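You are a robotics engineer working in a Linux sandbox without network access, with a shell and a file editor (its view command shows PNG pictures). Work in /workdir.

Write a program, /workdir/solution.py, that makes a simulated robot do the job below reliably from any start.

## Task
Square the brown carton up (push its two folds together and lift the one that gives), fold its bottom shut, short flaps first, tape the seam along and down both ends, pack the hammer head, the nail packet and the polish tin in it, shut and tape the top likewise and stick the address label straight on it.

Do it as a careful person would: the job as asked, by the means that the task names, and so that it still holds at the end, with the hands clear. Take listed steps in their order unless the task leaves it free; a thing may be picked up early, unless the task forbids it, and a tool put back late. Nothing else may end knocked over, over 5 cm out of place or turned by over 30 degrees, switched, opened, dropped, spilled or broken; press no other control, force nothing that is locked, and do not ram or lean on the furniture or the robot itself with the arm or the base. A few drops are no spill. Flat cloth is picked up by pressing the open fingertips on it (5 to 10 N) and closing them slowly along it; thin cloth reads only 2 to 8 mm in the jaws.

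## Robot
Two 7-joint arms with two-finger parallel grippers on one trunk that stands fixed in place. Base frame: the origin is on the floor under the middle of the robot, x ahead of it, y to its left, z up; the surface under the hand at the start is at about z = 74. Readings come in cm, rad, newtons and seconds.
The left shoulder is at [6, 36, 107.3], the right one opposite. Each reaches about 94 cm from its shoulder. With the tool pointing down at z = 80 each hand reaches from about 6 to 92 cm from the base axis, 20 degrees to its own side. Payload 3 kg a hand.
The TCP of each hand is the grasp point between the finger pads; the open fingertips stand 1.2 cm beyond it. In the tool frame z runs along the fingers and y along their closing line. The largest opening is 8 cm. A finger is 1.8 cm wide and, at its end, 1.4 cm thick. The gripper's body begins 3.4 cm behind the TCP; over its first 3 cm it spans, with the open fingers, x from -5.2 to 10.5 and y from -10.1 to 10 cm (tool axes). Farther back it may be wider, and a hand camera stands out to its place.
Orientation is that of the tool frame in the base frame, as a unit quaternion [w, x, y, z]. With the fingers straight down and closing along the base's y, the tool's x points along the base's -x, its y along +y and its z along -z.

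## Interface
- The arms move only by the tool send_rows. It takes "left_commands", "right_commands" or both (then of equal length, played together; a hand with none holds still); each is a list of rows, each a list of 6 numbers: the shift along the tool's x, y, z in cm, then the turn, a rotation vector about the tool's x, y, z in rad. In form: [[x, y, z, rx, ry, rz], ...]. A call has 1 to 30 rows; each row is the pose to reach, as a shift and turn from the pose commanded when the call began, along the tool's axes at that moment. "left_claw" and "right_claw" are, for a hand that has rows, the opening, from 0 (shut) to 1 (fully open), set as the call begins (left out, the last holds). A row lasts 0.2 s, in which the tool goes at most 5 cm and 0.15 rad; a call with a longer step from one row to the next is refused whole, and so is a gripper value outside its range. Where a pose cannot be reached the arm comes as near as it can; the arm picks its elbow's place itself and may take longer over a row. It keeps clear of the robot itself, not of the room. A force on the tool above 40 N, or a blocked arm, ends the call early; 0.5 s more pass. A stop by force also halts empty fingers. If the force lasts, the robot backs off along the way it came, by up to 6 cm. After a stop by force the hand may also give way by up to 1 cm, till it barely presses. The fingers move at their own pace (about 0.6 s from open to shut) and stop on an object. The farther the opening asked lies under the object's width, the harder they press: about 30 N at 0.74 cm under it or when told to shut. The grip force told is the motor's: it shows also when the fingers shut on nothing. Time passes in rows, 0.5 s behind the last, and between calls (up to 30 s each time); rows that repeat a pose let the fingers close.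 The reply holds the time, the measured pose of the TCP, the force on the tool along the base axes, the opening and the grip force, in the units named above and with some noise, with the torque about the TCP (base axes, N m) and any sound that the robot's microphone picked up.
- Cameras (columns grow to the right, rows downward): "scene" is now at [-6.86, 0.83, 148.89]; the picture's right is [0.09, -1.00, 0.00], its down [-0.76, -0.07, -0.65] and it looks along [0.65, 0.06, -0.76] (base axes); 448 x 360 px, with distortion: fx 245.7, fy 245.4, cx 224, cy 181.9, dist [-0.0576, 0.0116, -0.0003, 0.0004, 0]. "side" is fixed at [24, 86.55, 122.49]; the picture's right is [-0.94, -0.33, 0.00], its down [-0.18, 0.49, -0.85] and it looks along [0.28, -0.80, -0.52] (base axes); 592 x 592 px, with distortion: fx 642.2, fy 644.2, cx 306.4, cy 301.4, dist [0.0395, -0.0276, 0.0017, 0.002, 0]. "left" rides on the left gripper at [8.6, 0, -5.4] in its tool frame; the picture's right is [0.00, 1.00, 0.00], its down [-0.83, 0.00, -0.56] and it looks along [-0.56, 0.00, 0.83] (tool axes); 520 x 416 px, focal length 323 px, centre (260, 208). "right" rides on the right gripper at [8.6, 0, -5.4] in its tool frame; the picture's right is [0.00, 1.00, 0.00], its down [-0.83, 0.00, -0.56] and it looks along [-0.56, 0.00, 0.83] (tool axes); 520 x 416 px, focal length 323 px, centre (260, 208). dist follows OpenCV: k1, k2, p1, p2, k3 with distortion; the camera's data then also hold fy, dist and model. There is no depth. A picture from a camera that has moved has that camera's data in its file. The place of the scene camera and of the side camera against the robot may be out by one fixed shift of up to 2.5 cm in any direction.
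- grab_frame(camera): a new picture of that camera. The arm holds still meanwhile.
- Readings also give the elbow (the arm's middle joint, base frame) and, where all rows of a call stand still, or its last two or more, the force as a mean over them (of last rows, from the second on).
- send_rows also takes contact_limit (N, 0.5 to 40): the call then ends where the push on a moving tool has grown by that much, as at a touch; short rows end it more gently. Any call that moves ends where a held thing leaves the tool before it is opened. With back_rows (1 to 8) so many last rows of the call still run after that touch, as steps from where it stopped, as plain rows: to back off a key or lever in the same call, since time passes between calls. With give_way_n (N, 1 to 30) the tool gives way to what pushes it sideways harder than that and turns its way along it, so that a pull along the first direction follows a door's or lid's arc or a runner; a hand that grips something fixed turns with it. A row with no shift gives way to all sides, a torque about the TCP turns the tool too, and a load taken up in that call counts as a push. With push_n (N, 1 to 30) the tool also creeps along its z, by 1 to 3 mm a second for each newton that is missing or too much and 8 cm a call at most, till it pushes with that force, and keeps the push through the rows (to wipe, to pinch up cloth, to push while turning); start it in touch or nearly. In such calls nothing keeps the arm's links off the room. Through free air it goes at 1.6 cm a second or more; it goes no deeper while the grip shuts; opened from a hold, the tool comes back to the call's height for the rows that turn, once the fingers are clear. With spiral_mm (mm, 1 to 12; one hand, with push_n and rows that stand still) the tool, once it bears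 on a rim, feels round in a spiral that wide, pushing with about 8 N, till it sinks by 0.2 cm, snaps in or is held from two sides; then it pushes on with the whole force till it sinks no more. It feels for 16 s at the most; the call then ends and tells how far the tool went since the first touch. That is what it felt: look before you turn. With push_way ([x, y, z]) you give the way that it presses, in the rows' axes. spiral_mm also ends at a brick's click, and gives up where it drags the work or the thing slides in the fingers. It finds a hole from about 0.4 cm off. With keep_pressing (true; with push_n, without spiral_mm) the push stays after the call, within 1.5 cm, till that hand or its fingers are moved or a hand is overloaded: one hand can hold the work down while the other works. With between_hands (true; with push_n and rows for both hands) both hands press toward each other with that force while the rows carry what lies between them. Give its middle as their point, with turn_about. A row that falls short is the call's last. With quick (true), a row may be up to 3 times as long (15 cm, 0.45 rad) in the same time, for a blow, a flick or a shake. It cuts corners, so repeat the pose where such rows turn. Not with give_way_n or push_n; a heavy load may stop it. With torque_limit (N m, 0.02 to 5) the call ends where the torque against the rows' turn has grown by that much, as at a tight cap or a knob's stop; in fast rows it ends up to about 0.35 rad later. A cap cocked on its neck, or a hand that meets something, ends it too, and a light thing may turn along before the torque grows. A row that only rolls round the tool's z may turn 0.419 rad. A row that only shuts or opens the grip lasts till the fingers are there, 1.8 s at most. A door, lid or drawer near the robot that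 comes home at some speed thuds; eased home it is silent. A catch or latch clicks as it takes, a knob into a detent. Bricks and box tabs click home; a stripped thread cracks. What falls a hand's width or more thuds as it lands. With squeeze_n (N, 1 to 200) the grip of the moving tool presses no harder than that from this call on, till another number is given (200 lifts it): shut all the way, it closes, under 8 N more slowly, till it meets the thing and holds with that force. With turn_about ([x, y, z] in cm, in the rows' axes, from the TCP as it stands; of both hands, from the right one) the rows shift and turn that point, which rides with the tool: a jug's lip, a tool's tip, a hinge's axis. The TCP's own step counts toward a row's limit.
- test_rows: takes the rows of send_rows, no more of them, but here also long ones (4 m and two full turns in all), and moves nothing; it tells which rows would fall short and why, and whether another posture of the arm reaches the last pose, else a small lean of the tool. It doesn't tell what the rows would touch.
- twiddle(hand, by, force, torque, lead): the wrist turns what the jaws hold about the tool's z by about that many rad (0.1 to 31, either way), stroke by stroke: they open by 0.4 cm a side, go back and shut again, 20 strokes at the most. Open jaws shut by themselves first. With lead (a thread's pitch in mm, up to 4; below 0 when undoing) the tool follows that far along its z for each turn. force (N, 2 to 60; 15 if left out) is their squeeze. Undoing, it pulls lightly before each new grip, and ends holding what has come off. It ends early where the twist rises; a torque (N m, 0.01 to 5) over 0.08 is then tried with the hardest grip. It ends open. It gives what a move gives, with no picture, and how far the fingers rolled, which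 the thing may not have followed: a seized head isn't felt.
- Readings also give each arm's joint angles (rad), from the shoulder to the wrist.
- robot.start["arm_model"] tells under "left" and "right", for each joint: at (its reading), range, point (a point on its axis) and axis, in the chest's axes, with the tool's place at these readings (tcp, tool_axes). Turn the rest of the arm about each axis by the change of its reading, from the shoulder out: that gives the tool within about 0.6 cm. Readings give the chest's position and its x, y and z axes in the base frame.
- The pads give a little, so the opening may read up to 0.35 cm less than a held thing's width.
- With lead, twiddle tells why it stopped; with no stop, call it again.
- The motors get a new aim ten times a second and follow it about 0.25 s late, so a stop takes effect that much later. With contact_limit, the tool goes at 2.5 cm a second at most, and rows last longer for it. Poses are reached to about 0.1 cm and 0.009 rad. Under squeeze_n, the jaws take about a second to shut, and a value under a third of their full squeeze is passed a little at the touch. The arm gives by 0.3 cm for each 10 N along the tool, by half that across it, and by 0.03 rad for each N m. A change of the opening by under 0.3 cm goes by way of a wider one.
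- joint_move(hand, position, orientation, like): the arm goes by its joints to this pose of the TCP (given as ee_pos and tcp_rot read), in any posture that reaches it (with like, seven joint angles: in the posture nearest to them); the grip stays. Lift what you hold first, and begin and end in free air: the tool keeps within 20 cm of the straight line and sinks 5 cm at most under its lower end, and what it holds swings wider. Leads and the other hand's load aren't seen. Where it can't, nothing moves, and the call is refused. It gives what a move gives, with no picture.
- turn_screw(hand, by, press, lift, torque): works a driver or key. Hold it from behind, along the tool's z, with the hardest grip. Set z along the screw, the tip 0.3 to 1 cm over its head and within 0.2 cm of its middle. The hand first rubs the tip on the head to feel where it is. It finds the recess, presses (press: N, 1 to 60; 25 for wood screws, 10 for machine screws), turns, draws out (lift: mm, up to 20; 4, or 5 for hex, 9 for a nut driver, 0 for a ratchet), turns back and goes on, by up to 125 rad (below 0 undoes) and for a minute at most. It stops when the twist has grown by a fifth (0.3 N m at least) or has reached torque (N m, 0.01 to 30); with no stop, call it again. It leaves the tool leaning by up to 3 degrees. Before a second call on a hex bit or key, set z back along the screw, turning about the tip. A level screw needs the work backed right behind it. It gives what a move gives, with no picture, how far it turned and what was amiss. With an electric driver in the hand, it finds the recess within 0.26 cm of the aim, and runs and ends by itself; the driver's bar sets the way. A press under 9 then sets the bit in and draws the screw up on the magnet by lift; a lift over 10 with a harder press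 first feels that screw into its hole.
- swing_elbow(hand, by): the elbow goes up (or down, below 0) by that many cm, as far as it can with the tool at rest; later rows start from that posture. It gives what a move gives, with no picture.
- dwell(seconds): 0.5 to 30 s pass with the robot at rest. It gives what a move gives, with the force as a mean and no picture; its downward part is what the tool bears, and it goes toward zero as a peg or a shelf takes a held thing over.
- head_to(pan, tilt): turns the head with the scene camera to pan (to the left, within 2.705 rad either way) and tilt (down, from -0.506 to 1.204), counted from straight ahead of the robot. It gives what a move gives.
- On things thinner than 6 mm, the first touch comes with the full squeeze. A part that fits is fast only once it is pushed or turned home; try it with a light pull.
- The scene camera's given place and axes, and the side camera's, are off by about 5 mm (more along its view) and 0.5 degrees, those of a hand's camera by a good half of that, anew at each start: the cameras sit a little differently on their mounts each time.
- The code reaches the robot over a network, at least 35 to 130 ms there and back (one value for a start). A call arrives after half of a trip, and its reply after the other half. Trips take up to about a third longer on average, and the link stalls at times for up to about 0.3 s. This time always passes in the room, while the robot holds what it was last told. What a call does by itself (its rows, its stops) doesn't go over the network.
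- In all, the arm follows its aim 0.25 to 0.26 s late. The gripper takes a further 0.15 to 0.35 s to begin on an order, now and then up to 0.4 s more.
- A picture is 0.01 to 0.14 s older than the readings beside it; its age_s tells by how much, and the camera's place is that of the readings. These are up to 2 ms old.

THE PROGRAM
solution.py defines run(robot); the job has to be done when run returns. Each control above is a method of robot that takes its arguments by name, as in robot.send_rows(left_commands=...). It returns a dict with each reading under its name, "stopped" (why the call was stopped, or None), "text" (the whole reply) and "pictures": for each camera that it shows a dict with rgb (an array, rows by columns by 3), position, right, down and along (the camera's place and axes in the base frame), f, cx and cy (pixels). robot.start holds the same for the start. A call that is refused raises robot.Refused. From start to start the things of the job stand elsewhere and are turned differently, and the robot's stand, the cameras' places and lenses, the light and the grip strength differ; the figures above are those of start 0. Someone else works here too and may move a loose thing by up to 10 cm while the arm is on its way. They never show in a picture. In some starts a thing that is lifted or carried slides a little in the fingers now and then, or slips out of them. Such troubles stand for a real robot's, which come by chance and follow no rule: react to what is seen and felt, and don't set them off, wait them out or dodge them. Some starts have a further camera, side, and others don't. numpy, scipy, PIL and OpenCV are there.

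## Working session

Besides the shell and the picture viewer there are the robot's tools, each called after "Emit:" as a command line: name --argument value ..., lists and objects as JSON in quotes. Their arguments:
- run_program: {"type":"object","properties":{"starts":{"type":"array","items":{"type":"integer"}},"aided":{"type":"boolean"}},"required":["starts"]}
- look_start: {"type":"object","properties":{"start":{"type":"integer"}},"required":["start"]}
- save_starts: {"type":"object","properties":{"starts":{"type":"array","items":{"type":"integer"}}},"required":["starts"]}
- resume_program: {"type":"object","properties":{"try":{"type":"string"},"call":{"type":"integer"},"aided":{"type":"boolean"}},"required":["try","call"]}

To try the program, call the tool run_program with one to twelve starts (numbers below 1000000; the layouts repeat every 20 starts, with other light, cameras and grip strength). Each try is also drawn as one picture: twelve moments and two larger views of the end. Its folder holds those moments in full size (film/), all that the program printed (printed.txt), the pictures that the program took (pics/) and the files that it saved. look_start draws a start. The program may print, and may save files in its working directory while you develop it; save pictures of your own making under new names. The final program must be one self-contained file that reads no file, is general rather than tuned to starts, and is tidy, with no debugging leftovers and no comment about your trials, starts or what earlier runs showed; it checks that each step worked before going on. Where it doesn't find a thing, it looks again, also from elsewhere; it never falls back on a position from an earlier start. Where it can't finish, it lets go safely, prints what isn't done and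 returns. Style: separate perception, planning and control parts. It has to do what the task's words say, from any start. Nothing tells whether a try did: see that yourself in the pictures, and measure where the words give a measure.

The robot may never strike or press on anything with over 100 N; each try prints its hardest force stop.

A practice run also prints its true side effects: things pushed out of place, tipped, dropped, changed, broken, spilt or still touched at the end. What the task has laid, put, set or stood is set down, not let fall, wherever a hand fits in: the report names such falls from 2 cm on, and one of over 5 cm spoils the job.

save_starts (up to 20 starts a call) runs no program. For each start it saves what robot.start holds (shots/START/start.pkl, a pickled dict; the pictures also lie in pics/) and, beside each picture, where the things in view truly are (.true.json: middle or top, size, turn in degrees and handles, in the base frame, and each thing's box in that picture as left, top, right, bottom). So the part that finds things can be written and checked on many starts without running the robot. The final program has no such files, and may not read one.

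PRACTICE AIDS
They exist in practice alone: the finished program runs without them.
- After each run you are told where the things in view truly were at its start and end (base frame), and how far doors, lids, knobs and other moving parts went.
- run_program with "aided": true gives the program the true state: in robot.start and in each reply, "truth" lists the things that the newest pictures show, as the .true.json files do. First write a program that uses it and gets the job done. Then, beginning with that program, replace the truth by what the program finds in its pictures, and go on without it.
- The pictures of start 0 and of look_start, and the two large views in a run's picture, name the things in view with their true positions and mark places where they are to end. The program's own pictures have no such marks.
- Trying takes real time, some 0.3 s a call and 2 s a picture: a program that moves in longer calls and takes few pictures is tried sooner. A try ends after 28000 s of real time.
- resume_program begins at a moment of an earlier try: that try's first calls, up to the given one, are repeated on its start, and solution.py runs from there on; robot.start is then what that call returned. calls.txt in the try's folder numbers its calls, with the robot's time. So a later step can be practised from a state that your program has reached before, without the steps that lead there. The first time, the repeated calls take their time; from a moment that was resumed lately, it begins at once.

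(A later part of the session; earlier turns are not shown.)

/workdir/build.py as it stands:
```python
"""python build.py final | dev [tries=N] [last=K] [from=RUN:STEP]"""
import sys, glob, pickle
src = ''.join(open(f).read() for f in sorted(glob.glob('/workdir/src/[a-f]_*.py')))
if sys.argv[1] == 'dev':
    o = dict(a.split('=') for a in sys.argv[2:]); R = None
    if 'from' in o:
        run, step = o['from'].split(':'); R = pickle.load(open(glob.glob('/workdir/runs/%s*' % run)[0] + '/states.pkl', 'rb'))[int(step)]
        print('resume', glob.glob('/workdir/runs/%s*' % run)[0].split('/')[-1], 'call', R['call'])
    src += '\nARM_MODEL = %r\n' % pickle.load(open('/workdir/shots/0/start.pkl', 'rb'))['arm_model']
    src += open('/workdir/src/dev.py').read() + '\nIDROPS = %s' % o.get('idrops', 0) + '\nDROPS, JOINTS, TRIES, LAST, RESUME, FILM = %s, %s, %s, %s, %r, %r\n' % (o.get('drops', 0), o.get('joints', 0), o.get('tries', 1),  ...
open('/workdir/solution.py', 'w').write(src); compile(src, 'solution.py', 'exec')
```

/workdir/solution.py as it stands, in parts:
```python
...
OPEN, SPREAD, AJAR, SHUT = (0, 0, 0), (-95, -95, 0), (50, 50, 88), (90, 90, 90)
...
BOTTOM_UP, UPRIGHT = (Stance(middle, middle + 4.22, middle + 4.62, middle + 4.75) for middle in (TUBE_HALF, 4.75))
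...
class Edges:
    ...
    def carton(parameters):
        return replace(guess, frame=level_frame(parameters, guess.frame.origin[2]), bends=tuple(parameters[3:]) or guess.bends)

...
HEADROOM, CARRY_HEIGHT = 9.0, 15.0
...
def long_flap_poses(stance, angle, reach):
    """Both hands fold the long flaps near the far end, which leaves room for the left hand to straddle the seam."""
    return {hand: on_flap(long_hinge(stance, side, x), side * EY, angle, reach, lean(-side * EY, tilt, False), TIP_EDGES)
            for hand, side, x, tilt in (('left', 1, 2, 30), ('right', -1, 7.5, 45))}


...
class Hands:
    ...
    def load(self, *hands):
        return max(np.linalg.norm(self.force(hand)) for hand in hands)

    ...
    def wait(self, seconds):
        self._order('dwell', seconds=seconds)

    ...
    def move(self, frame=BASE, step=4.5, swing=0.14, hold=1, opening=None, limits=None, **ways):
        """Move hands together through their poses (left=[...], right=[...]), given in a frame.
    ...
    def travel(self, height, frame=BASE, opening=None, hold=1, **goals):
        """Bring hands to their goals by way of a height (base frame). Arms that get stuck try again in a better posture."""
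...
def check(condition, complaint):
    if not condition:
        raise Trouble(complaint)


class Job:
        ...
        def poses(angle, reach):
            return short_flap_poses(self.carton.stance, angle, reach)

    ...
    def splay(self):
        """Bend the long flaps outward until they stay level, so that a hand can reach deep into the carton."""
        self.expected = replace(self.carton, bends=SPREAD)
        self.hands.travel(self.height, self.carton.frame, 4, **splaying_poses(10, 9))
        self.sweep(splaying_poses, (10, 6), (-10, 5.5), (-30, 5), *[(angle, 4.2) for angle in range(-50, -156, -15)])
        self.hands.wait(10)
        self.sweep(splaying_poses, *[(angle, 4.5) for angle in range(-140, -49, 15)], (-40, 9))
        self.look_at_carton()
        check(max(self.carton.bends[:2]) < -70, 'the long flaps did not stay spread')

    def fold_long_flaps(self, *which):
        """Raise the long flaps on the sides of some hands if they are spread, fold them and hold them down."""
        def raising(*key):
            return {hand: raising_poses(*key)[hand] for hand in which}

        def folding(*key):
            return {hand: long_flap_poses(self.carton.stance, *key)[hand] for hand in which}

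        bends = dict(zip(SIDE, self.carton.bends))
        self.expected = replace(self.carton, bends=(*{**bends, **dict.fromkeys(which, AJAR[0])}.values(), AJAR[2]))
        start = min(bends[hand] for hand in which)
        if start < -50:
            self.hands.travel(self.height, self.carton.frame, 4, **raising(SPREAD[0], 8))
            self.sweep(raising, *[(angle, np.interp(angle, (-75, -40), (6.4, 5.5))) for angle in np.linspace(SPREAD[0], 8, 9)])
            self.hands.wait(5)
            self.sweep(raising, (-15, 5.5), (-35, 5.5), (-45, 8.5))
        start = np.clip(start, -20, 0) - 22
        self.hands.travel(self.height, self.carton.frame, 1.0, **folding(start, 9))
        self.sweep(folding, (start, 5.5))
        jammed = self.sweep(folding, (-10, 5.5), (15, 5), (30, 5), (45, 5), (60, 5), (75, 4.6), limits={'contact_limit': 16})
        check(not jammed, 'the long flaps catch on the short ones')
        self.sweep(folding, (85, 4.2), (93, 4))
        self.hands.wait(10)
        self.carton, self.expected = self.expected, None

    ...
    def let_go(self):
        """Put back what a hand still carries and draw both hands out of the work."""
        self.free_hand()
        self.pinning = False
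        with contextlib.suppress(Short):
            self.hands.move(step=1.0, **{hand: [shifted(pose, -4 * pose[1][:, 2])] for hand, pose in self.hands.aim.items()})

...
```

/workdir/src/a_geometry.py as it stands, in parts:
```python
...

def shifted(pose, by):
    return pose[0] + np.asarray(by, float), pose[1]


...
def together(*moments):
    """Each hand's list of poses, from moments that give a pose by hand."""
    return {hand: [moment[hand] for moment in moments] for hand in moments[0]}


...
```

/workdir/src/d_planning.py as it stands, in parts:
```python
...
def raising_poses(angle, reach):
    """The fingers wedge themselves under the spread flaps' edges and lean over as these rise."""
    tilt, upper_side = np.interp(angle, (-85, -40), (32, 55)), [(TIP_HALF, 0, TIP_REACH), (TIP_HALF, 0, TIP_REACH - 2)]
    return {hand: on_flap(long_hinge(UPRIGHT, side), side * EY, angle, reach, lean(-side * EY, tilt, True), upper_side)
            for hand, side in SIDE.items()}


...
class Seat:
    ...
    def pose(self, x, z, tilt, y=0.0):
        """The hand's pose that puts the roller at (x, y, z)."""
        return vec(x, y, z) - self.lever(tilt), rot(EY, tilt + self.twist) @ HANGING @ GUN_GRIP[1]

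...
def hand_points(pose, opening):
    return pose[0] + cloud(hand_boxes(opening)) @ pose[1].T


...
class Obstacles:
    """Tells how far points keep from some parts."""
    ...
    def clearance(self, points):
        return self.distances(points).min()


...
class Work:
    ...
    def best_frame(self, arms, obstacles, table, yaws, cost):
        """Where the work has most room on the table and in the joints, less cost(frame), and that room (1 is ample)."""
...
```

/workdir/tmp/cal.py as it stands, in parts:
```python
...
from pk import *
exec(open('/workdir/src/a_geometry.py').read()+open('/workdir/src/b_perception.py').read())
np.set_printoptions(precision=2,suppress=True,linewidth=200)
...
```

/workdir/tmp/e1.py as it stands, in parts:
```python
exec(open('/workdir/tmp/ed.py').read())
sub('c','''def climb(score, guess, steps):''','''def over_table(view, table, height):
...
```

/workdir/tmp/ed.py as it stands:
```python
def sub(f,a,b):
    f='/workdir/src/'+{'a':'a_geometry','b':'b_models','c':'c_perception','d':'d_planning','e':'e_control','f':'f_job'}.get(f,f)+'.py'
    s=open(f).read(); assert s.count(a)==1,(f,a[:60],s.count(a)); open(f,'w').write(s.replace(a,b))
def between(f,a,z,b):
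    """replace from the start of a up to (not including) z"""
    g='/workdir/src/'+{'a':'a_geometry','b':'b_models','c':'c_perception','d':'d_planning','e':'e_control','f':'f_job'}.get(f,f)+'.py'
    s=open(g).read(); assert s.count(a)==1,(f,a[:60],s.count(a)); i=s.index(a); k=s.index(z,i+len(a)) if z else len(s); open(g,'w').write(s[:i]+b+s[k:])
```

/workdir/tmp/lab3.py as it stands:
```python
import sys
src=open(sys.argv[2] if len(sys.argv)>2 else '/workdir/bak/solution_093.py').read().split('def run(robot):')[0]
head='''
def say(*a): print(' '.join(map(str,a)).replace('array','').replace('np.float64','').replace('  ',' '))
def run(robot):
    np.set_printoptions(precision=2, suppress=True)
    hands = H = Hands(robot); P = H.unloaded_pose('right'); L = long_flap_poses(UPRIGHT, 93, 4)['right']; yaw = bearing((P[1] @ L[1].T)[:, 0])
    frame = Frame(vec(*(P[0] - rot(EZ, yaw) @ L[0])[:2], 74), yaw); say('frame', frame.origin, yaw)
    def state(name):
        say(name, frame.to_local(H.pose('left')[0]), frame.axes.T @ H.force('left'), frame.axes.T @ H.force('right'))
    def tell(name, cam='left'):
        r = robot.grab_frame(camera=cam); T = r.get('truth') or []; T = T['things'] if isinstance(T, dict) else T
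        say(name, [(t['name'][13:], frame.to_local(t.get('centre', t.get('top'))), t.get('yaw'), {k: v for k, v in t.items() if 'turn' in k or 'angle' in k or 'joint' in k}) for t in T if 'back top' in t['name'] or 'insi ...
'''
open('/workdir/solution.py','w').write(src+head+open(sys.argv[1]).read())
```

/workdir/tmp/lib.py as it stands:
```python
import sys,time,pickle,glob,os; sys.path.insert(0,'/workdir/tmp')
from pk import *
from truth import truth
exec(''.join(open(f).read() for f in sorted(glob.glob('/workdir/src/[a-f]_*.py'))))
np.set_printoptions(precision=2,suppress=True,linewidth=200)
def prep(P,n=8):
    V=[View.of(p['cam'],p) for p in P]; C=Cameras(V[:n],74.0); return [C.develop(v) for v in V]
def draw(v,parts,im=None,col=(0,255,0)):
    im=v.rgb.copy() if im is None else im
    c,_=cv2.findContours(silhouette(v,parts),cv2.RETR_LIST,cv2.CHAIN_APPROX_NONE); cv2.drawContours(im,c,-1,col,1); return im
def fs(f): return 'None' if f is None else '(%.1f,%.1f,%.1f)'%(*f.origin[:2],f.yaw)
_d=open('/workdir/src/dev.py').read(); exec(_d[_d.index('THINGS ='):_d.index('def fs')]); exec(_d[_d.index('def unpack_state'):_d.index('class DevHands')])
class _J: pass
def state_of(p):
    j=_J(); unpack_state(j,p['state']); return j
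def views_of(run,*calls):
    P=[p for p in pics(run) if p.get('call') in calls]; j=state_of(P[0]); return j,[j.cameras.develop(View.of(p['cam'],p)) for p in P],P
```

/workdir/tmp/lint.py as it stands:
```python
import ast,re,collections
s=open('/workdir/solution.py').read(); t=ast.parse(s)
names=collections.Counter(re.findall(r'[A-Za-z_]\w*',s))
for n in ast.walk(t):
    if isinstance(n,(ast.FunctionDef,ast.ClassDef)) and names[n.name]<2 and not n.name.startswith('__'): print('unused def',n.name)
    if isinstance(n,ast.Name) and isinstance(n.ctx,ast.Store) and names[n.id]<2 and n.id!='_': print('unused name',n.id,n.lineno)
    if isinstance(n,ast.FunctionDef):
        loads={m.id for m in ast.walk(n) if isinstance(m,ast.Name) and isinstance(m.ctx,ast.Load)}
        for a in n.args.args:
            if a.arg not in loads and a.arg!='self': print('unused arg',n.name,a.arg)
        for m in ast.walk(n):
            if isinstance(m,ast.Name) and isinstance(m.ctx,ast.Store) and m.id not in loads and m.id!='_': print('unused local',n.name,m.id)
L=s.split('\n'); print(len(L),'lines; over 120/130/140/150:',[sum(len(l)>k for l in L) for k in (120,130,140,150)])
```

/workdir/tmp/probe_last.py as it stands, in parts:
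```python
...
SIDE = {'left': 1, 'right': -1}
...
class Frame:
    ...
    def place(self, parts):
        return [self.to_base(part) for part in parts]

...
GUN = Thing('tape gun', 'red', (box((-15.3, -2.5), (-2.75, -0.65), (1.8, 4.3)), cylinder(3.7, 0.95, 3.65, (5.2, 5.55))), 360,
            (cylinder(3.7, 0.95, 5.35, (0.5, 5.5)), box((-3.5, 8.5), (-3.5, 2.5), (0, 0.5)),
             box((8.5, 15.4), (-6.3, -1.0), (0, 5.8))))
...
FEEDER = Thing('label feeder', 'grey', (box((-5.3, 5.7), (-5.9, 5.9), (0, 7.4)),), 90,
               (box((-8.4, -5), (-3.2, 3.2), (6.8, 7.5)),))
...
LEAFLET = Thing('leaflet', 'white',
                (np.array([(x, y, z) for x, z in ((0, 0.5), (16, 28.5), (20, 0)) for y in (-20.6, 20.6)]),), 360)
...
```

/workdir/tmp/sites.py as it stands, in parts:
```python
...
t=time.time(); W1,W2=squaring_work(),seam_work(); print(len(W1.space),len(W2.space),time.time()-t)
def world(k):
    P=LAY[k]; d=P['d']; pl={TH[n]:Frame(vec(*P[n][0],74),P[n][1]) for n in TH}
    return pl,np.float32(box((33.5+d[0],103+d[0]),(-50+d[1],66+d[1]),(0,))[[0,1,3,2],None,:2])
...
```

```bash
cd /workdir && sed -n 160,404p src/c_perception.py; cat runs/094_start287/printed.txt
```

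```text
    inside = np.all(rays @ np.cross(corners, np.roll(corners, 1, axis=0)).T > 0, axis=1)
    return replace(view, valid=view.valid * inside.reshape(view.valid.shape))


def climb(score, guess, steps):
    """The parameters, from a guess on, at which a score is highest."""
    simplex = guess + np.vstack([np.zeros(len(guess)), np.diag(steps)])
    return optimize.minimize(lambda p: -score(p), guess, method='Nelder-Mead',
                             options={'initial_simplex': simplex, 'xatol': 0.02, 'fatol': np.inf, 'maxfev': 50 * len(guess)}).x


class Search:
    """Looks for a shape of one colour in some views. Known parts are disregarded; screens may hide the shape or lie behind it."""

    def __init__(self, views, colour, known=(), screens=()):
        self.views, self.weights, self.maps = views, [], []
        for view in views:
            values = evidence(view, colour)
            ignored = silhouette(view, known) | silhouette(view, screens) & (values < 0)
            self.weights.append(view.valid * (1 - cv2.dilate(ignored, np.ones((5, 5)))))
            self.maps.append(values * self.weights[-1])

    def at(self, points):
        """The evidence at points (rows by columns by 3); zero where no view shows them."""
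        total = sum(view.sample(values, points) for view, values in zip(self.views, self.maps))
        return total / (0.3 + sum(view.sample(weight, points) for view, weight in zip(self.views, self.weights)))

    def plan(self, height):
        return self.at(np.dstack([PLAN, np.full(PLAN.shape[:2], height)])).astype(np.float32)

    def spots(self, parts, height, yaws, allowed):
        """For each yaw, the allowed (x, y, yaw) at which the parts' footprint stands out most at a height, and by how much."""
        plan = self.plan(height)
        reach = int(np.linalg.norm(np.vstack(parts)[:, :2], axis=1).max() / CELL) + 5
        for yaw in yaws:
            outlines = [(part @ rot(EZ, yaw).T)[:, :2] / CELL + reach for part in parts]
            inside = fill_parts((2 * reach + 1,) * 2, outlines).astype(np.float32)
            around = cv2.dilate(inside, np.ones((9, 9))) - inside
            response = np.where(allowed, cv2.filter2D(plan, -1, inside / inside.sum() - around / around.sum()), -9)
            yield vec(*PLAN[np.unravel_index(response.argmax(), response.shape)], yaw), response.max()

    def score(self, parts):
        return sum(np.vdot(silhouette(view, parts), values) for view, values in zip(self.views, self.maps))

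    def fit(self, model, guess, steps):
        """The parameters, from a guess on, at which a model's silhouette covers the most evidence."""
        for share in (1.0, 0.4, 0.15):
            guess = climb(lambda p: self.score(model(p)), guess, share * vec(*steps))
        return guess

    def contrast(self, parts):
        """Mean evidence inside the silhouette less that around it: near 2 for a perfect match."""
        sums = np.zeros((2, 2))
        for view, values, weight in zip(self.views, self.maps, self.weights):
            inside = silhouette(view, parts)
            for k, mask in enumerate((inside, cv2.dilate(inside, np.ones((21, 21))) - inside)):
                sums[k] += np.vdot(mask, values), np.vdot(mask, weight)
        inside, around = sums[:, 0] / (sums[:, 1] + 100)
        return inside - around


BOX_EDGES = np.array([(k, k | bit) for k in range(8) for bit in (1, 2, 4) if not k & bit])


def edge_pieces(boxes):
    """The first and the second ends of short pieces of some boxes' edges."""
    ends, shares = np.array(boxes)[:, BOX_EDGES].reshape(-1, 1, 2, 3), np.linspace(0.04, 0.96, 11)[:, None]
    points = ends[:, :, 0] + shares * (ends[:, :, 1] - ends[:, :, 0])
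    return np.stack([points[:, :-1], points[:, 1:]]).reshape(2, -1, 3)


def hidden(points, eye, boxes):
    """Which points some boxes hide from an eye."""
    covered = np.zeros(len(points), bool)
    for corners in boxes:
        inverse = np.linalg.inv(corners[[4, 2, 1]] - corners[0])
        crossings = (vec(0.01, 0.99)[:, None, None] - (eye - corners[0]) @ inverse) / ((points - eye) @ inverse + 1e-9)
        covered |= crossings.min(axis=0).max(axis=1) < np.minimum(crossings.max(axis=0).min(axis=1), 1)
    return covered


class Edges:
    """Tells how well the edges of some boxes, near a first place, lie on steps of brightness in views blurred by some pixels."""

    def __init__(self, views, boxes, known, blur):
        middles = edge_pieces(boxes).mean(axis=0)
        self.views = views
        self.slopes = [17 * np.hypot(blur, 1) * np.dstack(np.gradient(cv2.GaussianBlur(view.tint @ (0, -1, 1), (0, 0), blur)))
                       for view in views]
        self.seen = [(view.sample(view.valid, middles[None])[0] > 0.99) & ~hidden(middles, view.position, [*boxes, *known])
                     for view in views]

    def score(self, boxes):
        """The share of the visible edges' length that shows."""
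        pieces, shown, total = edge_pieces(boxes), 0, 1
        for view, slopes, seen in zip(self.views, self.slopes, self.seen):
            if seen.any():
                runs = np.subtract(*view.project(pieces[:, seen]))
                slope = view.sample(slopes, pieces[:, seen].mean(axis=0)[None])[0]
                lengths = np.linalg.norm(runs, axis=1) + 1e-6
                shown += lengths @ np.tanh(np.abs((slope * runs) @ (1, -1)) / lengths)
                total += lengths.sum()
        return shown / total


GOOD_CONTRAST, GOOD_CARTON = 0.95, 0.65


def level_frame(parameters, level):
    return Frame(vec(*parameters[:2], level), wrap(parameters[2]))


def find_thing(thing, views, level, known, allowed):
    """The frame of a thing that stands on a level among the allowed cells, or None."""
    def model(parameters):
        return level_frame(parameters, level).place(thing.parts)

    def promise(parameters, response):
        return search.score(model(parameters)) * max(search.contrast(model(parameters)), 0.01) * max(response, 0.01)

    search = Search(views, thing.colour, known)
    height, yaws = (0, range(-30, 31, 10)) if thing is LEAFLET else (thing.size[2], range(0, thing.period, 8))
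    guess, _ = max(search.spots(thing.parts, level + height, yaws, allowed), key=lambda spot: promise(*spot))
    found = search.fit(model, guess, (1, 1, 5))
    frame = level_frame(found, level)
    return frame if search.contrast(model(found)) > GOOD_CONTRAST and np.any(allowed & within(frame, CELL)) else None


def find_table(views, level):
    """Outline (x, y) of the part of the table that the views show."""
    wood = cv2.morphologyEx((Search(views, 'wood').plan(level) > 0.4).astype(np.uint8), cv2.MORPH_OPEN, np.ones((7, 7)))
    _, patches, stats, _ = cv2.connectedComponentsWithStats(wood)
    largest = (patches == 1 + stats[1:, cv2.CC_STAT_AREA].argmax()).astype(np.uint8)
    without_overhangs = cv2.morphologyEx(largest, cv2.MORPH_OPEN, np.ones((41, 1)))
    return cv2.convexHull(PLAN[without_overhangs > 0].astype(np.float32))


def find_feeder(views, level, known, allowed):
    """The feeder's frame, with x along its label and away from the label's free end, or None."""
    body = find_thing(FEEDER, views, level, known, allowed)
    label = body and find_thing(LABEL, views, level + FEEDER_TOP, (), within(body, 6))
    if not label:
        return None
    yaw = label.yaw if label.to_local(body.origin)[0] > 0 else wrap(label.yaw + 180)
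    return Frame(label.origin, yaw).moved((-LABEL_ON_FEEDER, 0, -FEEDER_TOP))


def find_dropped_gun(postures, views, level, known, known_red, table):
    """In which of some postures the gun lies, and its frame, or None. Its red handle tells where, and its outline how."""
    views = [over_table(view, table, level + 3) for view in views]
    red, outline = Search(views, 'red', known_red, known), Search(views, 'any', known)

    def score(posture, parameters):
        parts = level_frame(parameters, level).place(posture.bulk)
        return red.score(parts[:1]) + outline.score(parts)

    def fit(posture, handle):
        guess = vec(*handle.to_base(-posture.parts[0].mean(axis=0))[:2], handle.yaw)
        return posture, climb(lambda p: score(posture, p), guess, (1, 1, 5))

    spots = red.spots([GUN.parts[0] - GUN.parts[0].mean(axis=0)], level + 3, range(0, 180, 6), True)
    handle = level_frame(max(spots, key=lambda spot: spot[1])[0], level)
    fits = [fit(posture, handle.moved(turn=turn)) for posture in postures for turn in (0, 180)]
    posture, found = max(fits, key=lambda fitted: score(*fitted))
    frame = level_frame(found, level)
    return (posture, frame) if red.contrast(frame.place(posture.parts[:1])) > GOOD_CONTRAST else None


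def find_flat(views, level, known, allowed, last=None):
    """The flat carton's frame, or None. Its last frame, or else the slots between its upper flaps, tell its ends apart."""
    frame = find_thing(FLAT, views, level, known, allowed)
    if frame is None:
        return None

    def slot_darkness(candidate):
        strips = candidate.to_base(box(np.r_[-10.5:-5.4:0.5, 5.5:10.6:0.5], np.arange(1.5, 4.6, 0.15), (1.0,)).reshape(22, -1, 3))
        seen = [view.sample(view.tint[..., 2], strips).mean(axis=0) for view in views
                if view.sample(view.valid, strips).min() > 0.99]
        return np.mean([np.median(profile) - profile.min() for profile in seen]) if seen else 0.0

    frame = frame.nearest_turn(last, 180) if last else max((frame, Frame(frame.origin, wrap(frame.yaw + 180))), key=slot_darkness)
    search = Search(views, FLAT.colour, known)
    found = search.fit(lambda p: level_frame(p, level).place(FLAT.parts), vec(*frame.origin[:2], frame.yaw), (0.4, 0.4, 2))
    return level_frame(found, level)


def fit_carton(views, guess, known):
    """The opened carton near a guess, and how well it fits. Its colour tells roughly where it is, and its edges exactly."""
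    search, loose = Search(views, 'card', known), () if guess.bends == SHUT else guess.bends

    def carton(parameters):
        return replace(guess, frame=level_frame(parameters, guess.frame.origin[2]), bends=tuple(parameters[3:]) or guess.bends)

    def sharpened(parameters):
        def merit(p):
            return edges.score(carton(p).bulk) - 0.0015 * np.abs(p[3:] - loose).sum()

        for blur in (5, 2.5, 1):
            edges = Edges(views, carton(parameters).bulk, known, blur)
            parameters = climb(merit, parameters, blur * np.r_[0.15, 0.15, 0.7, [3] * len(loose)])
        return merit(parameters), carton(parameters)

    place = vec(*guess.frame.origin[:2], guess.frame.yaw)
    rough = np.r_[search.fit(lambda p: carton(p).bulk, place, (3, 3, 8)), loose]
    starts = np.r_[place, loose], rough, search.fit(lambda p: carton(p).bulk, rough, (0.7, 0.7, 3) + (15,) * len(loose))
    merit, found = max(map(sharpened, starts), key=lambda fit: fit[0])
    return merit + 0.15 * search.contrast(found.bulk), found


def has_lid(views, carton):
    """Whether the top of a standing carton is bright all over, with no sight of the shade inside."""
    top = carton.frame.to_base(box(range(-7, 8), range(-4, 5), (carton.stance.top,))[None])
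    return all(np.percentile(view.sample(view.tint[..., 2], top), 10) > -0.4 for view in views[:2])


def find_carton(views, guesses, known):
    """The opened carton in whichever of some states fits best, or None; in doubt, the first state."""
    def likelihood(fit):
        lid = 0 if fit[1].bends != SHUT else 1 if has_lid(views, fit[1]) else -1
        return fit[0] + 0.03 * (fit is fits[0]) + 0.2 * lid

    fits = [fit_carton(views, guess, known) for guess in guesses]
    merit, found = max(fits, key=likelihood)
    return found if merit > GOOD_CARTON else None


def coloured_area(views, colour, frame, half_length, half_width):
    """The area (square cm) that shows a colour in a level rectangle around a frame."""
    xs, ys = (np.arange(-half, half + 0.1, CELL) for half in (half_length, half_width))
    return CELL ** 2 * np.sum(Search(views, colour).at(frame.to_base(box(xs, ys, (0,)).reshape(len(xs), -1, 3))) > 0.3)


def shows_tape(view, middle, across):
    """At which of some points on a strip's middle line a view shows it unlike the card on both sides: redder, or glaring."""
    points = middle[:, None] + np.outer((-1.5, -0.8, 0.8, 1.5, -4.2, -3.4, 3.4, 4.2), across)
    tints = view.sample(view.tint, points)
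    unlike = tints[:, :4].mean(axis=1) - tints[:, 4:].mean(axis=1)
    return (view.sample(view.valid, points).min(axis=1) > 0.99) & (np.linalg.norm(unlike, axis=1) > 0.07) & (unlike[:, 0] > -0.02)


def taped_share(views, carton, end):
    """The share of the seam (0), or of its leg down the far (1) or the near (-1) end, that is seen to be taped."""
    frame, top = carton.frame, carton.stance.top
    strip = box((end * END,), (0,), top - np.arange(0.5, 3.9, 0.25)) if end else box(np.arange(-9.5, 9.6, 0.5), (0,), (top,))
    return np.any([shows_tape(view, frame.to_base(strip), frame.axes[:, 1]) for view in views], axis=0).mean()
Trying to shut and tape the top: the tape does not run along the seam and down both ends.
Trying to shut and tape the top: the long flaps do not lie flat.
Trying to shut and tape the top: the long flaps do not lie flat.
Trying to shut and tape the top: the long flaps catch on the short ones.
Trying to shut and tape the top: the long flaps catch on the short ones.
Trying to shut and tape the top: the long flaps catch on the short ones.
Not done: shut and tape the top; stick the label on.
```

```bash
cd /workdir && cat > tmp/p2.py <<'E'
exec(open('/workdir/tmp/sites.py').read())
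np.set_printoptions(precision=2,suppress=True)
for r in (8,9.5):
    p=raising_poses(-95,r)['left']; P=hand_points(p,4); low=P[P[:,2]<10.5]; print(r,p[0],'lowest',P[:,2].min(), 'y range of low',low[:,1].min(),low[:,1].max())
for k in range(20):
    pl,table=world(k)
    O=Obstacles([p for t in (GUN,FEEDER,LEAFLET) for p in pl[t].place(t.bulk)])
    f,room=W2.best_frame(A,O,table,(-5,0,5,10,15),lambda f:0)
    c=[[O.clearance(hand_points(f.pose(raising_poses(-95,r)[h]),5)) for r in (8,9.5)] for h in SIDE]
    print(k,fs(f),'room %.2f'%room,np.array(c).ravel(),flush=True)
E
time python tmp/p2.py
```

```text
10963 6521 0.15108847618103027
8 [ 0.   15.73  7.13] lowest 5.634567166548823 y range of low 14.331477475130432 23.63794112270363
9.5 [ 0.   17.22  7.  ] lowest 5.503833552427336 y range of low 15.825769522268052 25.13223316984125
0 (51.0,15.0,12.5) room 0.98 [2.56 1.78 3.45 2.38]
1 (50.0,13.0,10.0) room 0.88 [2.3  1.34 2.44 2.25]
2 (57.0,9.0,5.0) room 1.00 [2.3  1.2  3.32 2.3 ]
3 (49.0,13.0,12.5) room 0.75 [2.94 3.1  9.45 8.18]
4 (56.0,9.0,12.5) room 0.60 [1.85 1.05 1.82 0.93]
5 (52.0,16.0,12.5) room 1.00 [5.19 4.66 3.29 2.38]
6 (49.0,16.0,12.5) room 0.71 [4.39 3.29 2.39 1.94]
7 (51.0,4.0,2.5) room 0.12 [ 0.1  -0.18  2.44  2.25]
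8 (54.0,14.0,10.0) room 1.00 [2.45 2.07 3.78 3.09]
9 (51.0,15.0,12.5) room 0.98 [2.56 1.78 3.45 2.38]
10 (60.0,11.0,2.5) room 0.74 [6.46 6.42 5.92 5.19]
11 (51.0,8.0,5.0) room 0.40 [0.96 0.18 4.47 3.5 ]
12 (44.0,9.0,10.0) room 0.12 [0.1  0.1  2.44 2.25]
13 (44.0,9.0,12.5) room 0.03 [ 0.1  -0.13  5.49  4.34]
14 (50.0,10.0,7.5) room 0.67 [2.5  1.78 2.44 2.3 ]
15 (47.0,8.0,7.5) room 0.28 [0.88 0.4  4.47 3.4 ]
16 (47.0,13.0,12.5) room 0.56 [2.24 2.38 8.81 7.91]
17 (48.0,11.0,10.0) room 0.57 [2.2  0.95 3.42 2.3 ]
18 (54.0,15.0,10.0) room 1.00 [4.44 3.96 3.04 2.3 ]
19 (47.0,9.0,7.5) room 0.29 [ 0.52 -0.03  5.26  4.34]
real	1m17.061s
user	1m17.113s
sys	0m0.044s
```

```bash
cd /workdir && grep -n "def shifted" -A4 src/a_geometry.py && cat > tmp/p3.py <<'E'
exec(open('/workdir/tmp/ed.py').read())
s=open('/workdir/src/a_geometry.py').read()
i=s.index('def shifted'); k=s.index('\n\n\n',i)
open('/workdir/src/a_geometry.py','w').write(s[:k]+'''


def drawn_back(pose, by):
    return shifted(pose, -by * pose[1][:, 2])'''+s[k:])
sub('f',"[shifted(pose, -4 * pose[1][:, 2])]","[drawn_back(pose, 4)]")
sub('f',"""        def raising(*key):
            return {hand: raising_poses(*key)[hand] for hand in which}
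""","""        def raising(angle, reach, back=0.0):
            return {hand: drawn_back(raising_poses(angle, reach)[hand], back) for hand in which}
""")
sub('f',"""            self.hands.travel(self.height, self.carton.frame, 4, **raising(SPREAD[0], 8))
            self.sweep(raising, *[(angle, np.interp(angle, (-75, -40), (6.4, 5.5))) for angle in np.linspace(SPREAD[0], 8, 9)])
""","""            # The fingers come in along their own slant, so that their tips pass well outside the flap's edge.
            self.hands.travel(self.height, self.carton.frame, 4, **raising(SPREAD[0], 8, back=4))
            self.sweep(raising, (SPREAD[0], 8),
                       *[(angle, np.interp(angle, (-75, -40), (6.4, 5.5))) for angle in np.linspace(SPREAD[0], 8, 9)])
""")
sub('f',"""        self.hands.wait(10)
        self.carton, self.expected = self.expected, None
""","""        self.hands.wait(10)
        check(all(self.hands.load(hand) > 2.5 for hand in which if bends[hand] < 20), 'a long flap is not under the fingers')
        self.carton, self.expected = self.expected, None
""")
E
python tmp/p3.py && python build.py final && python tmp/lint.py; cp solution.py tmp/cand.py
cat > tmp/l6.txt <<'E'
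    raising = lambda a, r, back=0: {'left': drawn_back(raising_poses(a, r)['left'], back)}
    folding = lambda *k: {'left': long_flap_poses(UPRIGHT, *k)['left']}
    def sweep(poses, *keys): hands.move(frame, step=1.0, hold=2, **together(*[poses(*key) for key in keys]))
    tell('start')
    hands.travel(74 + 9.5 + 4.5 + HEADROOM, frame, 4, **raising(SPREAD[0], 8, 4)); tell('beside')
    sweep(raising, (-95, 8)); tell('in')
    for angle in np.linspace(SPREAD[0], 8, 9):
        hands.move(frame, step=1.0, hold=1, **together(raising(angle, np.interp(angle, (-75, -40), (6.4, 5.5))))); state(angle)
    hands.wait(5); tell('up')
    sweep(raising, (-15, 5.5), (-35, 5.5), (-45, 8.5))
    hands.travel(74 + 16.5 + HEADROOM, frame, 1, **folding(-42, 9)); tell('again')
    sweep(folding, (-42, 5.5), (-10, 5.5), (15, 5), (30, 5), (45, 5), (60, 5), (75, 4.6), (85, 4.2), (93, 4)); hands.wait(10); tell('down')
E
python tmp/lab3.py tmp/l6.txt tmp/cand.py
```

```text
93:def shifted(pose, by):
94-    return pose[0] + np.asarray(by, float), pose[1]
95-
96-
97-def between(first, second, share):
2318 lines; over 120/130/140/150: [95, 0, 0, 0]
```

Emit:
resume_program --try "094_start287" --call 281 --aided true

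```text
start 287: the program ran to its end; ended at 820 s after 23 calls; force stops 0; side effects: order carton back top is still touched; order carton front top is still touched; picture: runs/096_start287/film.png
truly, at the start (base frame, cm): brown carton middle [44.4, 1.1, 74.2], turned -115.0 degrees; hammer head middle [45.6, 39.5, 75.5], turned 4.0 degrees; brown carton inside top [40.8, 2.8, 81.3], turned -115.0 degrees; nail packet middle [41.5, 25.5, 75.4], turned -142.0 degrees; polish tin middle [39.0, -41.7, 75.6], turned 47.0 degrees; address label middle [57.1, 26.5, 81.5], turned -110.0 degrees; label feeder middle [60.7, 25.2, 77.7], turned -110.0 degrees; red tape gun middle [52.4, -26.6, 76.9], turned 10.0 degrees; brown carton back top flap middle [45.8, -15.0, 75.1], turned to 0.0 degrees (shut 90.0, open 0.0); brown carton front top flap middle [51.8, -2.4, 74.2], turned to 0.0 degrees (shut 90.0, open 0.0); brown carton left top flap middle [52.7, 0.5, 74.8], turned to 0.0 degrees (shut 90.0, open 0.0); brown carton back wall middle [38.5, -11.6, 75.1], turned to 178.0 degrees (shut 90.0, open 0.0); brown carton left bottom flap middle [38.7, 7.1, 74.8], turned to 0.0 degrees (shut 90.0, open 0.0); brown carton left wall middle [45.7, 3.8, 74.8], turned to 2.0 degrees (shut 90.0, open 0.0); brown carton front bottom flap middle [37.0, 4.6, 74.2], turned to 0.0 degrees (shut 90.0, open 0.0); brown carton back bottom flap middle [31.1, -8.1, 75.1], turned to 0.0 degrees (shut 90.0, open 0.0)
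truly, at the end (base frame, cm): brown carton middle [53.4, -6.3, 78.7], turned -179.0 degrees; address label middle [57.1, 26.5, 81.5], turned -110.0 degrees; brown carton back top flap middle [52.7, 4.5, 83.6], turned to 85.8 degrees (shut 90.0, open 0.0); brown carton left top flap middle [59.7, 0.8, 82.9], turned to 90.0 degrees (shut 90.0, open 0.0); brown carton front top flap middle [53.4, -2.7, 83.3], turned to 90.3 degrees (shut 90.0, open 0.0); brown carton left wall middle [63.2, 1.0, 78.7], turned to 87.3 degrees (shut 90.0, open 0.0); brown carton back wall middle [52.7, 8.1, 78.7], turned to 92.7 degrees (shut 90.0, open 0.0); brown carton right top flap middle [46.4, 1.0, 82.9], turned to 90.0 degrees (shut 90.0, open 0.0); brown carton right wall middle [42.9, 0.8, 78.7], turned to 87.3 degrees (shut 90.0, open 0.0); label feeder middle [60.7, 25.2, 77.7], turned -110.0 degrees; leaflet middle [81.4, 9.6, 87.3], turned -89.0 degrees; red tape gun middle [52.6, -26.6, 76.9], turned 10.0 degrees
truly, parts that move: brown carton back top flap turns from 90 (shut) to 0 (open) degrees: 0 at the start, -93.3 to 85.8 on the way, 85.8 at the end; brown carton front top flap turns from 90 (shut) to 0 (open) degrees: 0 at the start, 0 to 90.3 on the way, 90.3 at the end; brown carton left top flap turns from 90 (shut) to 0 (open) degrees: 0 at the start, 0 to 90 on the way, 90 at the end; brown carton back wall turns from 90 (shut) to 0 (open) degrees: 178 at the start, 92.7 to 178 on the way, 92.7 at the end; brown carton left bottom flap turns from 90 (shut) to 0 (open) degrees: 0 at the start, 0 to 89.7 on the way, 89.7 at the end; brown carton left wall turns from 90 (shut) to 0 (open) degrees: 2 at the start, 2 to 87.3 on the way, 87.3 at the end; brown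 carton front bottom flap turns from 90 (shut) to 0 (open) degrees: 0 at the start, 0 to 90 on the way, 90 at the end; brown carton back bottom flap turns from 90 (shut) to 0 (open) degrees: 0 at the start, 0 to 90 on the way, 90 at the end
frame [53.02 0.82 74. ] 0.42902720295916874
start [('back top flap', ([-0.04, 11.18, 9.1 ]), None, {})]
  [-0.25 12.27 19.96] [ 0.2 0.6 -0.2] [-0.58 2.5 14. ]
beside [('back top flap', ([-0.04, 11.18, 9.1 ]), None, {})]
  [ 0.37 17.6 10.35] [0.6 0.2 0.2] [-0.17 3.6 10.1 ]
in [('back top flap', ([-0.04, 11.18, 9.1 ]), None, {})]
  [ 0.15 15.76 7.06] [ 0.9 -0.51 -0.9 ] [-0.57 4.  11.6 ]
-95.0 [ 0.21 14.34 7.33] [-1.35 7.31 0.7 ] [-1.21 -0.69 10.7 ]
-82.125 [ 0.22 14.23 8.73] [-0.6 0.3 -0.2] [-2.51 -1.18 11.1 ]
-69.25 [ 0.09 13.93 10.49] [-0.4 0.2 -0.1] [-1.32 -2.19 11.9 ]
-56.375 [-0.02 12.97 11.63] [-0.6 0.6 -0.3] [-1.41 -1.59 11.2 ]
-43.5 [-0.02 12.03 12.54] [ 0.41 1.4 -1.4 ] [-1.32 -2.39 10.8 ]
-30.625 [ 0.01 11.12 13.23] [-0.39 1.  -1.5 ] [-1.91 -1.99 11.7 ]
-17.75 [-0.  10.28 13.53] [-0.28 2.2 -0.5 ] [-2.12 -2.08 11.2 ]
-4.875 [-0.04 9.34 14. ] [-0.29 1.3 -0.6 ] [-2.41 -1.28 11.4 ]
8.0 [-0.02 8.2 14.33] [ 0.11 1.8 -1.3 ] [-1.21 -1.79 11.2 ]
up [('inside', ([0.38, 0.08, 0.8 ]), -179.0, {}), ('back top flap', ([-0.27, 6.68, 12.8 ]), None, {})]
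  [-0.03 8.19 14.33] [ 0.11 0.7 -0.3 ] [-2.01 -1.78 11.4 ]
again [('back top flap', ([-0.26, 8.18, 12.7 ]), None, {})]
  [ 2.01 14.55 16.16] [ 0.9 -0.01 -0.8 ] [-2.  -0.59 11.8 ]
down [('back top flap', ([-0.29, 3.68, 9.6 ]), None, {})]
  [ 1.87 3.39 11.26] [ 0.68 -2.41 4.1 ] [ 1.11 0.99 13. ]
```

```bash
cd /workdir && python build.py final && python tmp/lint.py && cp solution.py bak/solution_097.py && rm -rf bak/src_097 && cp -r src bak/src_097; df -h /workdir | tail -1
```

```text
2318 lines; over 120/130/140/150: [95, 0, 0, 0]
/dev/vda        252G  3.2G   79G   4% /
```

Emit:
run_program --starts '[300,301,302,303,304,305,307,311,312,313,315,319]'

```text
start 300: the program ran to its end; ended at 952 s after 342 calls; force stops 0; side effects: none; picture: runs/097_start300/film.png
truly, at the start (base frame, cm): brown carton middle [51.0, 19.0, 74.2], turned -90.0 degrees; hammer head middle [41.1, 45.2, 75.5], turned -103.0 degrees; brown carton inside top [47.0, 19.0, 81.3], turned -90.0 degrees; nail packet middle [50.7, 35.5, 75.4], turned -49.0 degrees; polish tin middle [45.3, -30.5, 75.6], turned -61.0 degrees; address label middle [61.3, 43.0, 81.5], turned -90.0 degrees; brown carton back bottom flap middle [42.9, 5.0, 75.1], turned to 0.0 degrees (shut 90.0, open 0.0); brown carton back wall middle [51.0, 5.0, 75.1], turned to 178.0 degrees (shut 90.0, open 0.0); brown carton front bottom flap middle [42.9, 19.0, 74.2], turned to 0.0 degrees (shut 90.0, open 0.0); brown carton back top flap middle [59.1, 5.0, 75.1], turned to 0.0 degrees (shut 90.0, open 0.0); brown carton left bottom flap middle [43.3, 22.0, 74.8], turned to 0.0 degrees (shut 90.0, open 0.0); label feeder middle [65.1, 43.0, 77.7], turned -90.0 degrees; brown carton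 left wall middle [51.0, 22.0, 74.8], turned to 2.0 degrees (shut 90.0, open 0.0); brown carton front top flap middle [59.1, 19.0, 74.2], turned to 0.0 degrees (shut 90.0, open 0.0); red tape gun middle [57.4, -16.6, 76.9], turned 10.0 degrees; brown carton left top flap middle [58.7, 22.0, 74.8], turned to 0.0 degrees (shut 90.0, open 0.0)
truly, at the end (base frame, cm): brown carton middle [53.6, 8.2, 78.7], turned -165.0 degrees; hammer head middle [52.7, 17.8, 76.1], turned 16.0 degrees; brown carton inside top [51.7, 15.1, 74.8], turned -165.0 degrees; nail packet middle [54.9, 14.3, 76.1], turned 16.0 degrees; polish tin middle [47.4, 12.8, 76.3], turned -20.0 degrees; address label middle [50.3, 18.6, 83.5], turned -74.0 degrees; brown carton back top flap middle [50.1, 18.5, 83.3], turned to 90.3 degrees (shut 90.0, open 0.0); brown carton front top flap middle [52.7, 11.7, 83.3], turned to 90.2 degrees (shut 90.0, open 0.0); brown carton right top flap middle [45.0, 13.5, 82.9], turned to 90.0 degrees (shut 90.0, open 0.0); brown carton back wall middle [49.2, 21.9, 78.7], turned to 92.7 degrees (shut 90.0, open 0.0); brown carton left top flap middle [57.8, 16.7, 82.9], turned to 90.0 degrees (shut 90.0, open 0.0); red tape gun middle [57.4, -16.8, 76.9], turned 10.0 degrees; brown carton right wall middle [41.6, 12.4, 78.7], turned to 87.3 degrees (shut 90.0, open 0.0); brown carton left wall middle [61.2, 17.8, 78.7], turned to 87.3 degrees (shut 90.0, open 0.0); brown carton back bottom flap middle [50.1, 18.5, 74.2], turned to 90.0 degrees (shut 90.0, open 0.0); brown carton front bottom flap middle [52.7, 11.7, 74.2], turned to 90.0 degrees (shut 90.0, open 0.0)
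truly, parts that move: brown carton back bottom flap turns from 90 (shut) to 0 (open) degrees: 0 at the start, -0.1 to 90.5 on the way, 90 at the end; brown carton back wall turns from 90 (shut) to 0 (open) degrees: 178 at the start, 45 to 178 on the way, 92.7 at the end; brown carton front bottom flap turns from 90 (shut) to 0 (open) degrees: 0 at the start, 0 to 90.5 on the way, 90 at the end; brown carton back top flap turns from 90 (shut) to 0 (open) degrees: 0 at the start, -157.9 to 90.3 on the way, 90.3 at the end; brown carton left bottom flap turns from 90 (shut) to 0 (open) degrees: 0 at the start, 0 to 158 on the way, 89.7 at the end; brown carton left wall turns from 90 (shut) to 0 (open) degrees: 2 at the start, 2 to 135 on the way, 87.3 at the end; brown carton front top flap turns from 90 (shut) to 0 (open) degrees: 0 at the start, -153.4 to 90.6 on the way, 90.2 at the end; brown carton left top flap turns from 90 (shut) to 0 (open) degrees: 0 at the start, 0 to 136.6 on the way, 90 at the end

start 301: the program ran to its end; ended at 967 s after 359 calls; force stops 0; side effects: none; picture: runs/097_start301/film.png
truly, at the start (base frame, cm): brown carton middle [53.3, 20.3, 74.2], turned -109.0 degrees; hammer head middle [37.8, 51.4, 75.5], turned 45.0 degrees; brown carton inside top [49.6, 21.6, 81.3], turned -109.0 degrees; nail packet middle [39.7, 41.4, 75.4], turned 92.0 degrees; polish tin middle [43.8, -34.0, 75.6], turned -21.0 degrees; address label middle [56.3, 43.0, 81.5], turned -90.0 degrees; leaflet middle [80.9, 12.0, 87.3], turned -90.0 degrees; brown carton back top flap middle [56.5, 4.4, 75.1], turned to 0.0 degrees (shut 90.0, open 0.0); label feeder middle [60.1, 43.0, 77.7], turned -90.0 degrees; brown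 carton front top flap middle [61.0, 17.6, 74.2], turned to 0.0 degrees (shut 90.0, open 0.0); brown carton back wall middle [48.8, 7.0, 75.1], turned to 178.0 degrees (shut 90.0, open 0.0); brown carton left top flap middle [61.6, 20.6, 74.8], turned to 0.0 degrees (shut 90.0, open 0.0); red tape gun middle [52.4, -16.6, 76.9], turned 10.0 degrees; brown carton left bottom flap middle [47.0, 25.6, 74.8], turned to 0.0 degrees (shut 90.0, open 0.0); brown carton front bottom flap middle [45.6, 22.9, 74.2], turned to 0.0 degrees (shut 90.0, open 0.0); brown carton left wall middle [54.3, 23.1, 74.8], turned to 2.0 degrees (shut 90.0, open 0.0)
truly, at the end (base frame, cm): brown carton middle [51.9, 5.9, 78.7], turned -169.0 degrees; hammer head middle [51.7, 15.9, 76.1], turned 11.0 degrees; brown carton inside top [50.6, 12.9, 74.8], turned -169.0 degrees; nail packet middle [53.7, 11.9, 76.1], turned -169.0 degrees; polish tin middle [46.2, 11.3, 76.3], turned -103.0 degrees; address label middle [49.3, 16.5, 83.5], turned -78.0 degrees; brown carton back top flap middle [49.3, 16.4, 83.3], turned to 90.3 degrees (shut 90.0, open 0.0); brown carton front top flap middle [51.2, 9.4, 83.3], turned to 90.2 degrees (shut 90.0, open 0.0); brown carton right top flap middle [43.7, 11.8, 82.9], turned to 90.0 degrees (shut 90.0, open 0.0); brown carton left top flap middle [56.8, 14.0, 82.9], turned to 90.0 degrees (shut 90.0, open 0.0); brown carton back wall middle [48.6, 19.9, 78.7], turned to 92.6 degrees (shut 90.0, open 0.0); red tape gun middle [53.4, -16.5, 76.9], turned 10.0 degrees; brown carton left wall middle [60.2, 14.8, 78.7], turned to 87.4 degrees (shut 90.0, open 0.0); brown carton right wall middle [40.2, 10.9, 78.7], turned to 87.4 degrees (shut 90.0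, open 0.0); brown carton back bottom flap middle [49.3, 16.4, 74.2], turned to 90.0 degrees (shut 90.0, open 0.0); brown carton front bottom flap middle [51.2, 9.4, 74.2], turned to 90.0 degrees (shut 90.0, open 0.0)
truly, parts that move: brown carton back top flap turns from 90 (shut) to 0 (open) degrees: 0 at the start, -155 to 90.3 on the way, 90.3 at the end; brown carton front top flap turns from 90 (shut) to 0 (open) degrees: 0 at the start, -156.6 to 90.6 on the way, 90.2 at the end; brown carton back wall turns from 90 (shut) to 0 (open) degrees: 178 at the start, 45 to 178 on the way, 92.6 at the end; brown carton left top flap turns from 90 (shut) to 0 (open) degrees: 0 at the start, 0 to 136.4 on the way, 90 at the end; brown carton left bottom flap turns from 90 (shut) to 0 (open) degrees: 0 at the start, 0 to 158.5 on the way, 89.7 at the end; brown carton front bottom flap turns from 90 (shut) to 0 (open) degrees: 0 at the start, 0 to 90.5 on the way, 90 at the end; brown carton left wall turns from 90 (shut) to 0 (open) degrees: 2 at the start, 2 to 135 on the way, 87.4 at the end; brown carton back bottom flap turns from 90 (shut) to 0 (open) degrees: 0 at the start, -0.1 to 90.5 on the way, 90 at the end

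start 302: the program ran to its end; ended at 955 s after 345 calls; force stops 0; side effects: none; picture: runs/097_start302/film.png
truly, at the start (base frame, cm): brown carton middle [51.8, 13.1, 74.2], turned -85.0 degrees; hammer head middle [43.3, 37.7, 75.5], turned -65.0 degrees; brown carton inside top [47.8, 12.7, 81.3], turned -85.0 degrees; nail packet middle [52.8, 40.8, 75.4], turned -106.0 degrees; polish tin middle [55.4, -39.0, 75.6], turned 10.0 degrees; address label middle [62.0, 38.4, 81.5], turned -93.0 degrees; brown carton back wall middle [52.9, -0.9, 75.1], turned to 178.0 degrees (shut 90.0, open 0.0); brown carton back bottom flap middle [44.8, -1.5, 75.1], turned to 0.0 degrees (shut 90.0, open 0.0); brown carton back top flap middle [61.0, -0.2, 75.1], turned to 0.0 degrees (shut 90.0, open 0.0); red tape gun middle [62.4, -21.6, 76.9], turned 10.0 degrees; label feeder middle [65.8, 38.2, 77.7], turned -93.0 degrees; brown carton left bottom flap middle [43.8, 15.4, 74.8], turned to 0.0 degrees (shut 90.0, open 0.0); brown carton left wall middle [51.5, 16.1, 74.8], turned to 2.0 degrees (shut 90.0, open 0.0); brown carton front bottom flap middle [43.7, 12.4, 74.2], turned to 0.0 degrees (shut 90.0, open 0.0); brown carton front top flap middle [59.9, 13.7, 74.2], turned to 0.0 degrees (shut 90.0, open 0.0); brown carton left top flap middle [59.2, 16.7, 74.8], turned to 0.0 degrees (shut 90.0, open 0.0)
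truly, at the end (base frame, cm): brown carton middle [58.6, 1.8, 78.7], turned -173.0 degrees; hammer head middle [59.0, 11.7, 76.1], turned 7.0 degrees; brown carton inside top [57.7, 8.9, 74.8], turned -173.0 degrees; nail packet middle [60.0, 7.6, 76.0], turned -171.0 degrees; polish tin middle [53.0, 7.6, 76.3], turned -164.0 degrees; address label middle [56.8, 12.5, 83.5], turned -81.0 degrees; brown carton back top flap middle [56.6, 12.4, 83.3], turned to 90.3 degrees (shut 90.0, open 0.0); brown carton front top flap middle [58.2, 5.4, 83.3], turned to 90.2 degrees (shut 90.0, open 0.0); brown carton left top flap middle [64.0, 9.6, 82.9], turned to 90.0 degrees (shut 90.0, open 0.0); brown carton right top flap middle [50.8, 8.2, 82.9], turned to 90.0 degrees (shut 90.0, open 0.0); brown carton back wall middle [56.1, 16.0, 78.7], turned to 92.7 degrees (shut 90.0, open 0.0); brown carton left wall middle [67.5, 10.2, 78.7], turned to 87.3 degrees (shut 90.0, open 0.0); red tape gun middle [62.4, -21.5, 76.9], turned 10.0 degrees; brown carton right wall middle [47.3, 7.6, 78.7], turned to 87.3 degrees (shut 90.0, open 0.0); brown carton back bottom flap middle [56.6, 12.4, 74.2], turned to 90.0 degrees (shut 90.0, open 0.0); brown carton front bottom flap middle [58.2, 5.4, 74.2], turned to 90.0 degrees (shut 90.0, open 0.0)
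truly, parts that move: brown carton back wall turns from 90 (shut) to 0 (open) degrees: 178 at the start, 45 to 178 on the way, 92.7 at the end; brown carton back bottom flap turns from 90 (shut) to 0 (open) degrees: 0 at the start, -0.1 to 90.5 on the way, 90 at the end; brown carton back top flap turns from 90 (shut) to 0 (open) degrees: 0 at the start, -154.9 to 90.3 on the way, 90.3 at the end; brown carton left bottom flap turns from 90 (shut) to 0 (open) degrees: 0 at the start, 0 to 157.8 on the way, 89.7 at the end; brown carton left wall turns from 90 (shut) to 0 (open) degrees: 2 at the start, 2 to 135 on the way, 87.3 at the end; brown carton front bottom flap turns from 90 (shut) to 0 (open) degrees: 0 at the start, 0 to 90.5 on the way, 90 at the end; brown carton front top flap turns from 90 (shut) to 0 (open) degrees: 0 at the start, -156 to 90.6 on the way, 90.2 at the end; brown carton left top flap turns from 90 (shut) to 0 (open) degrees: 0 at the start, 0 to 136.6 on the way, 90 at the end

start 303: the program ran to its end; ended at 991 s after 366 calls; force stops 0; side effects: none; picture: runs/097_start303/film.png
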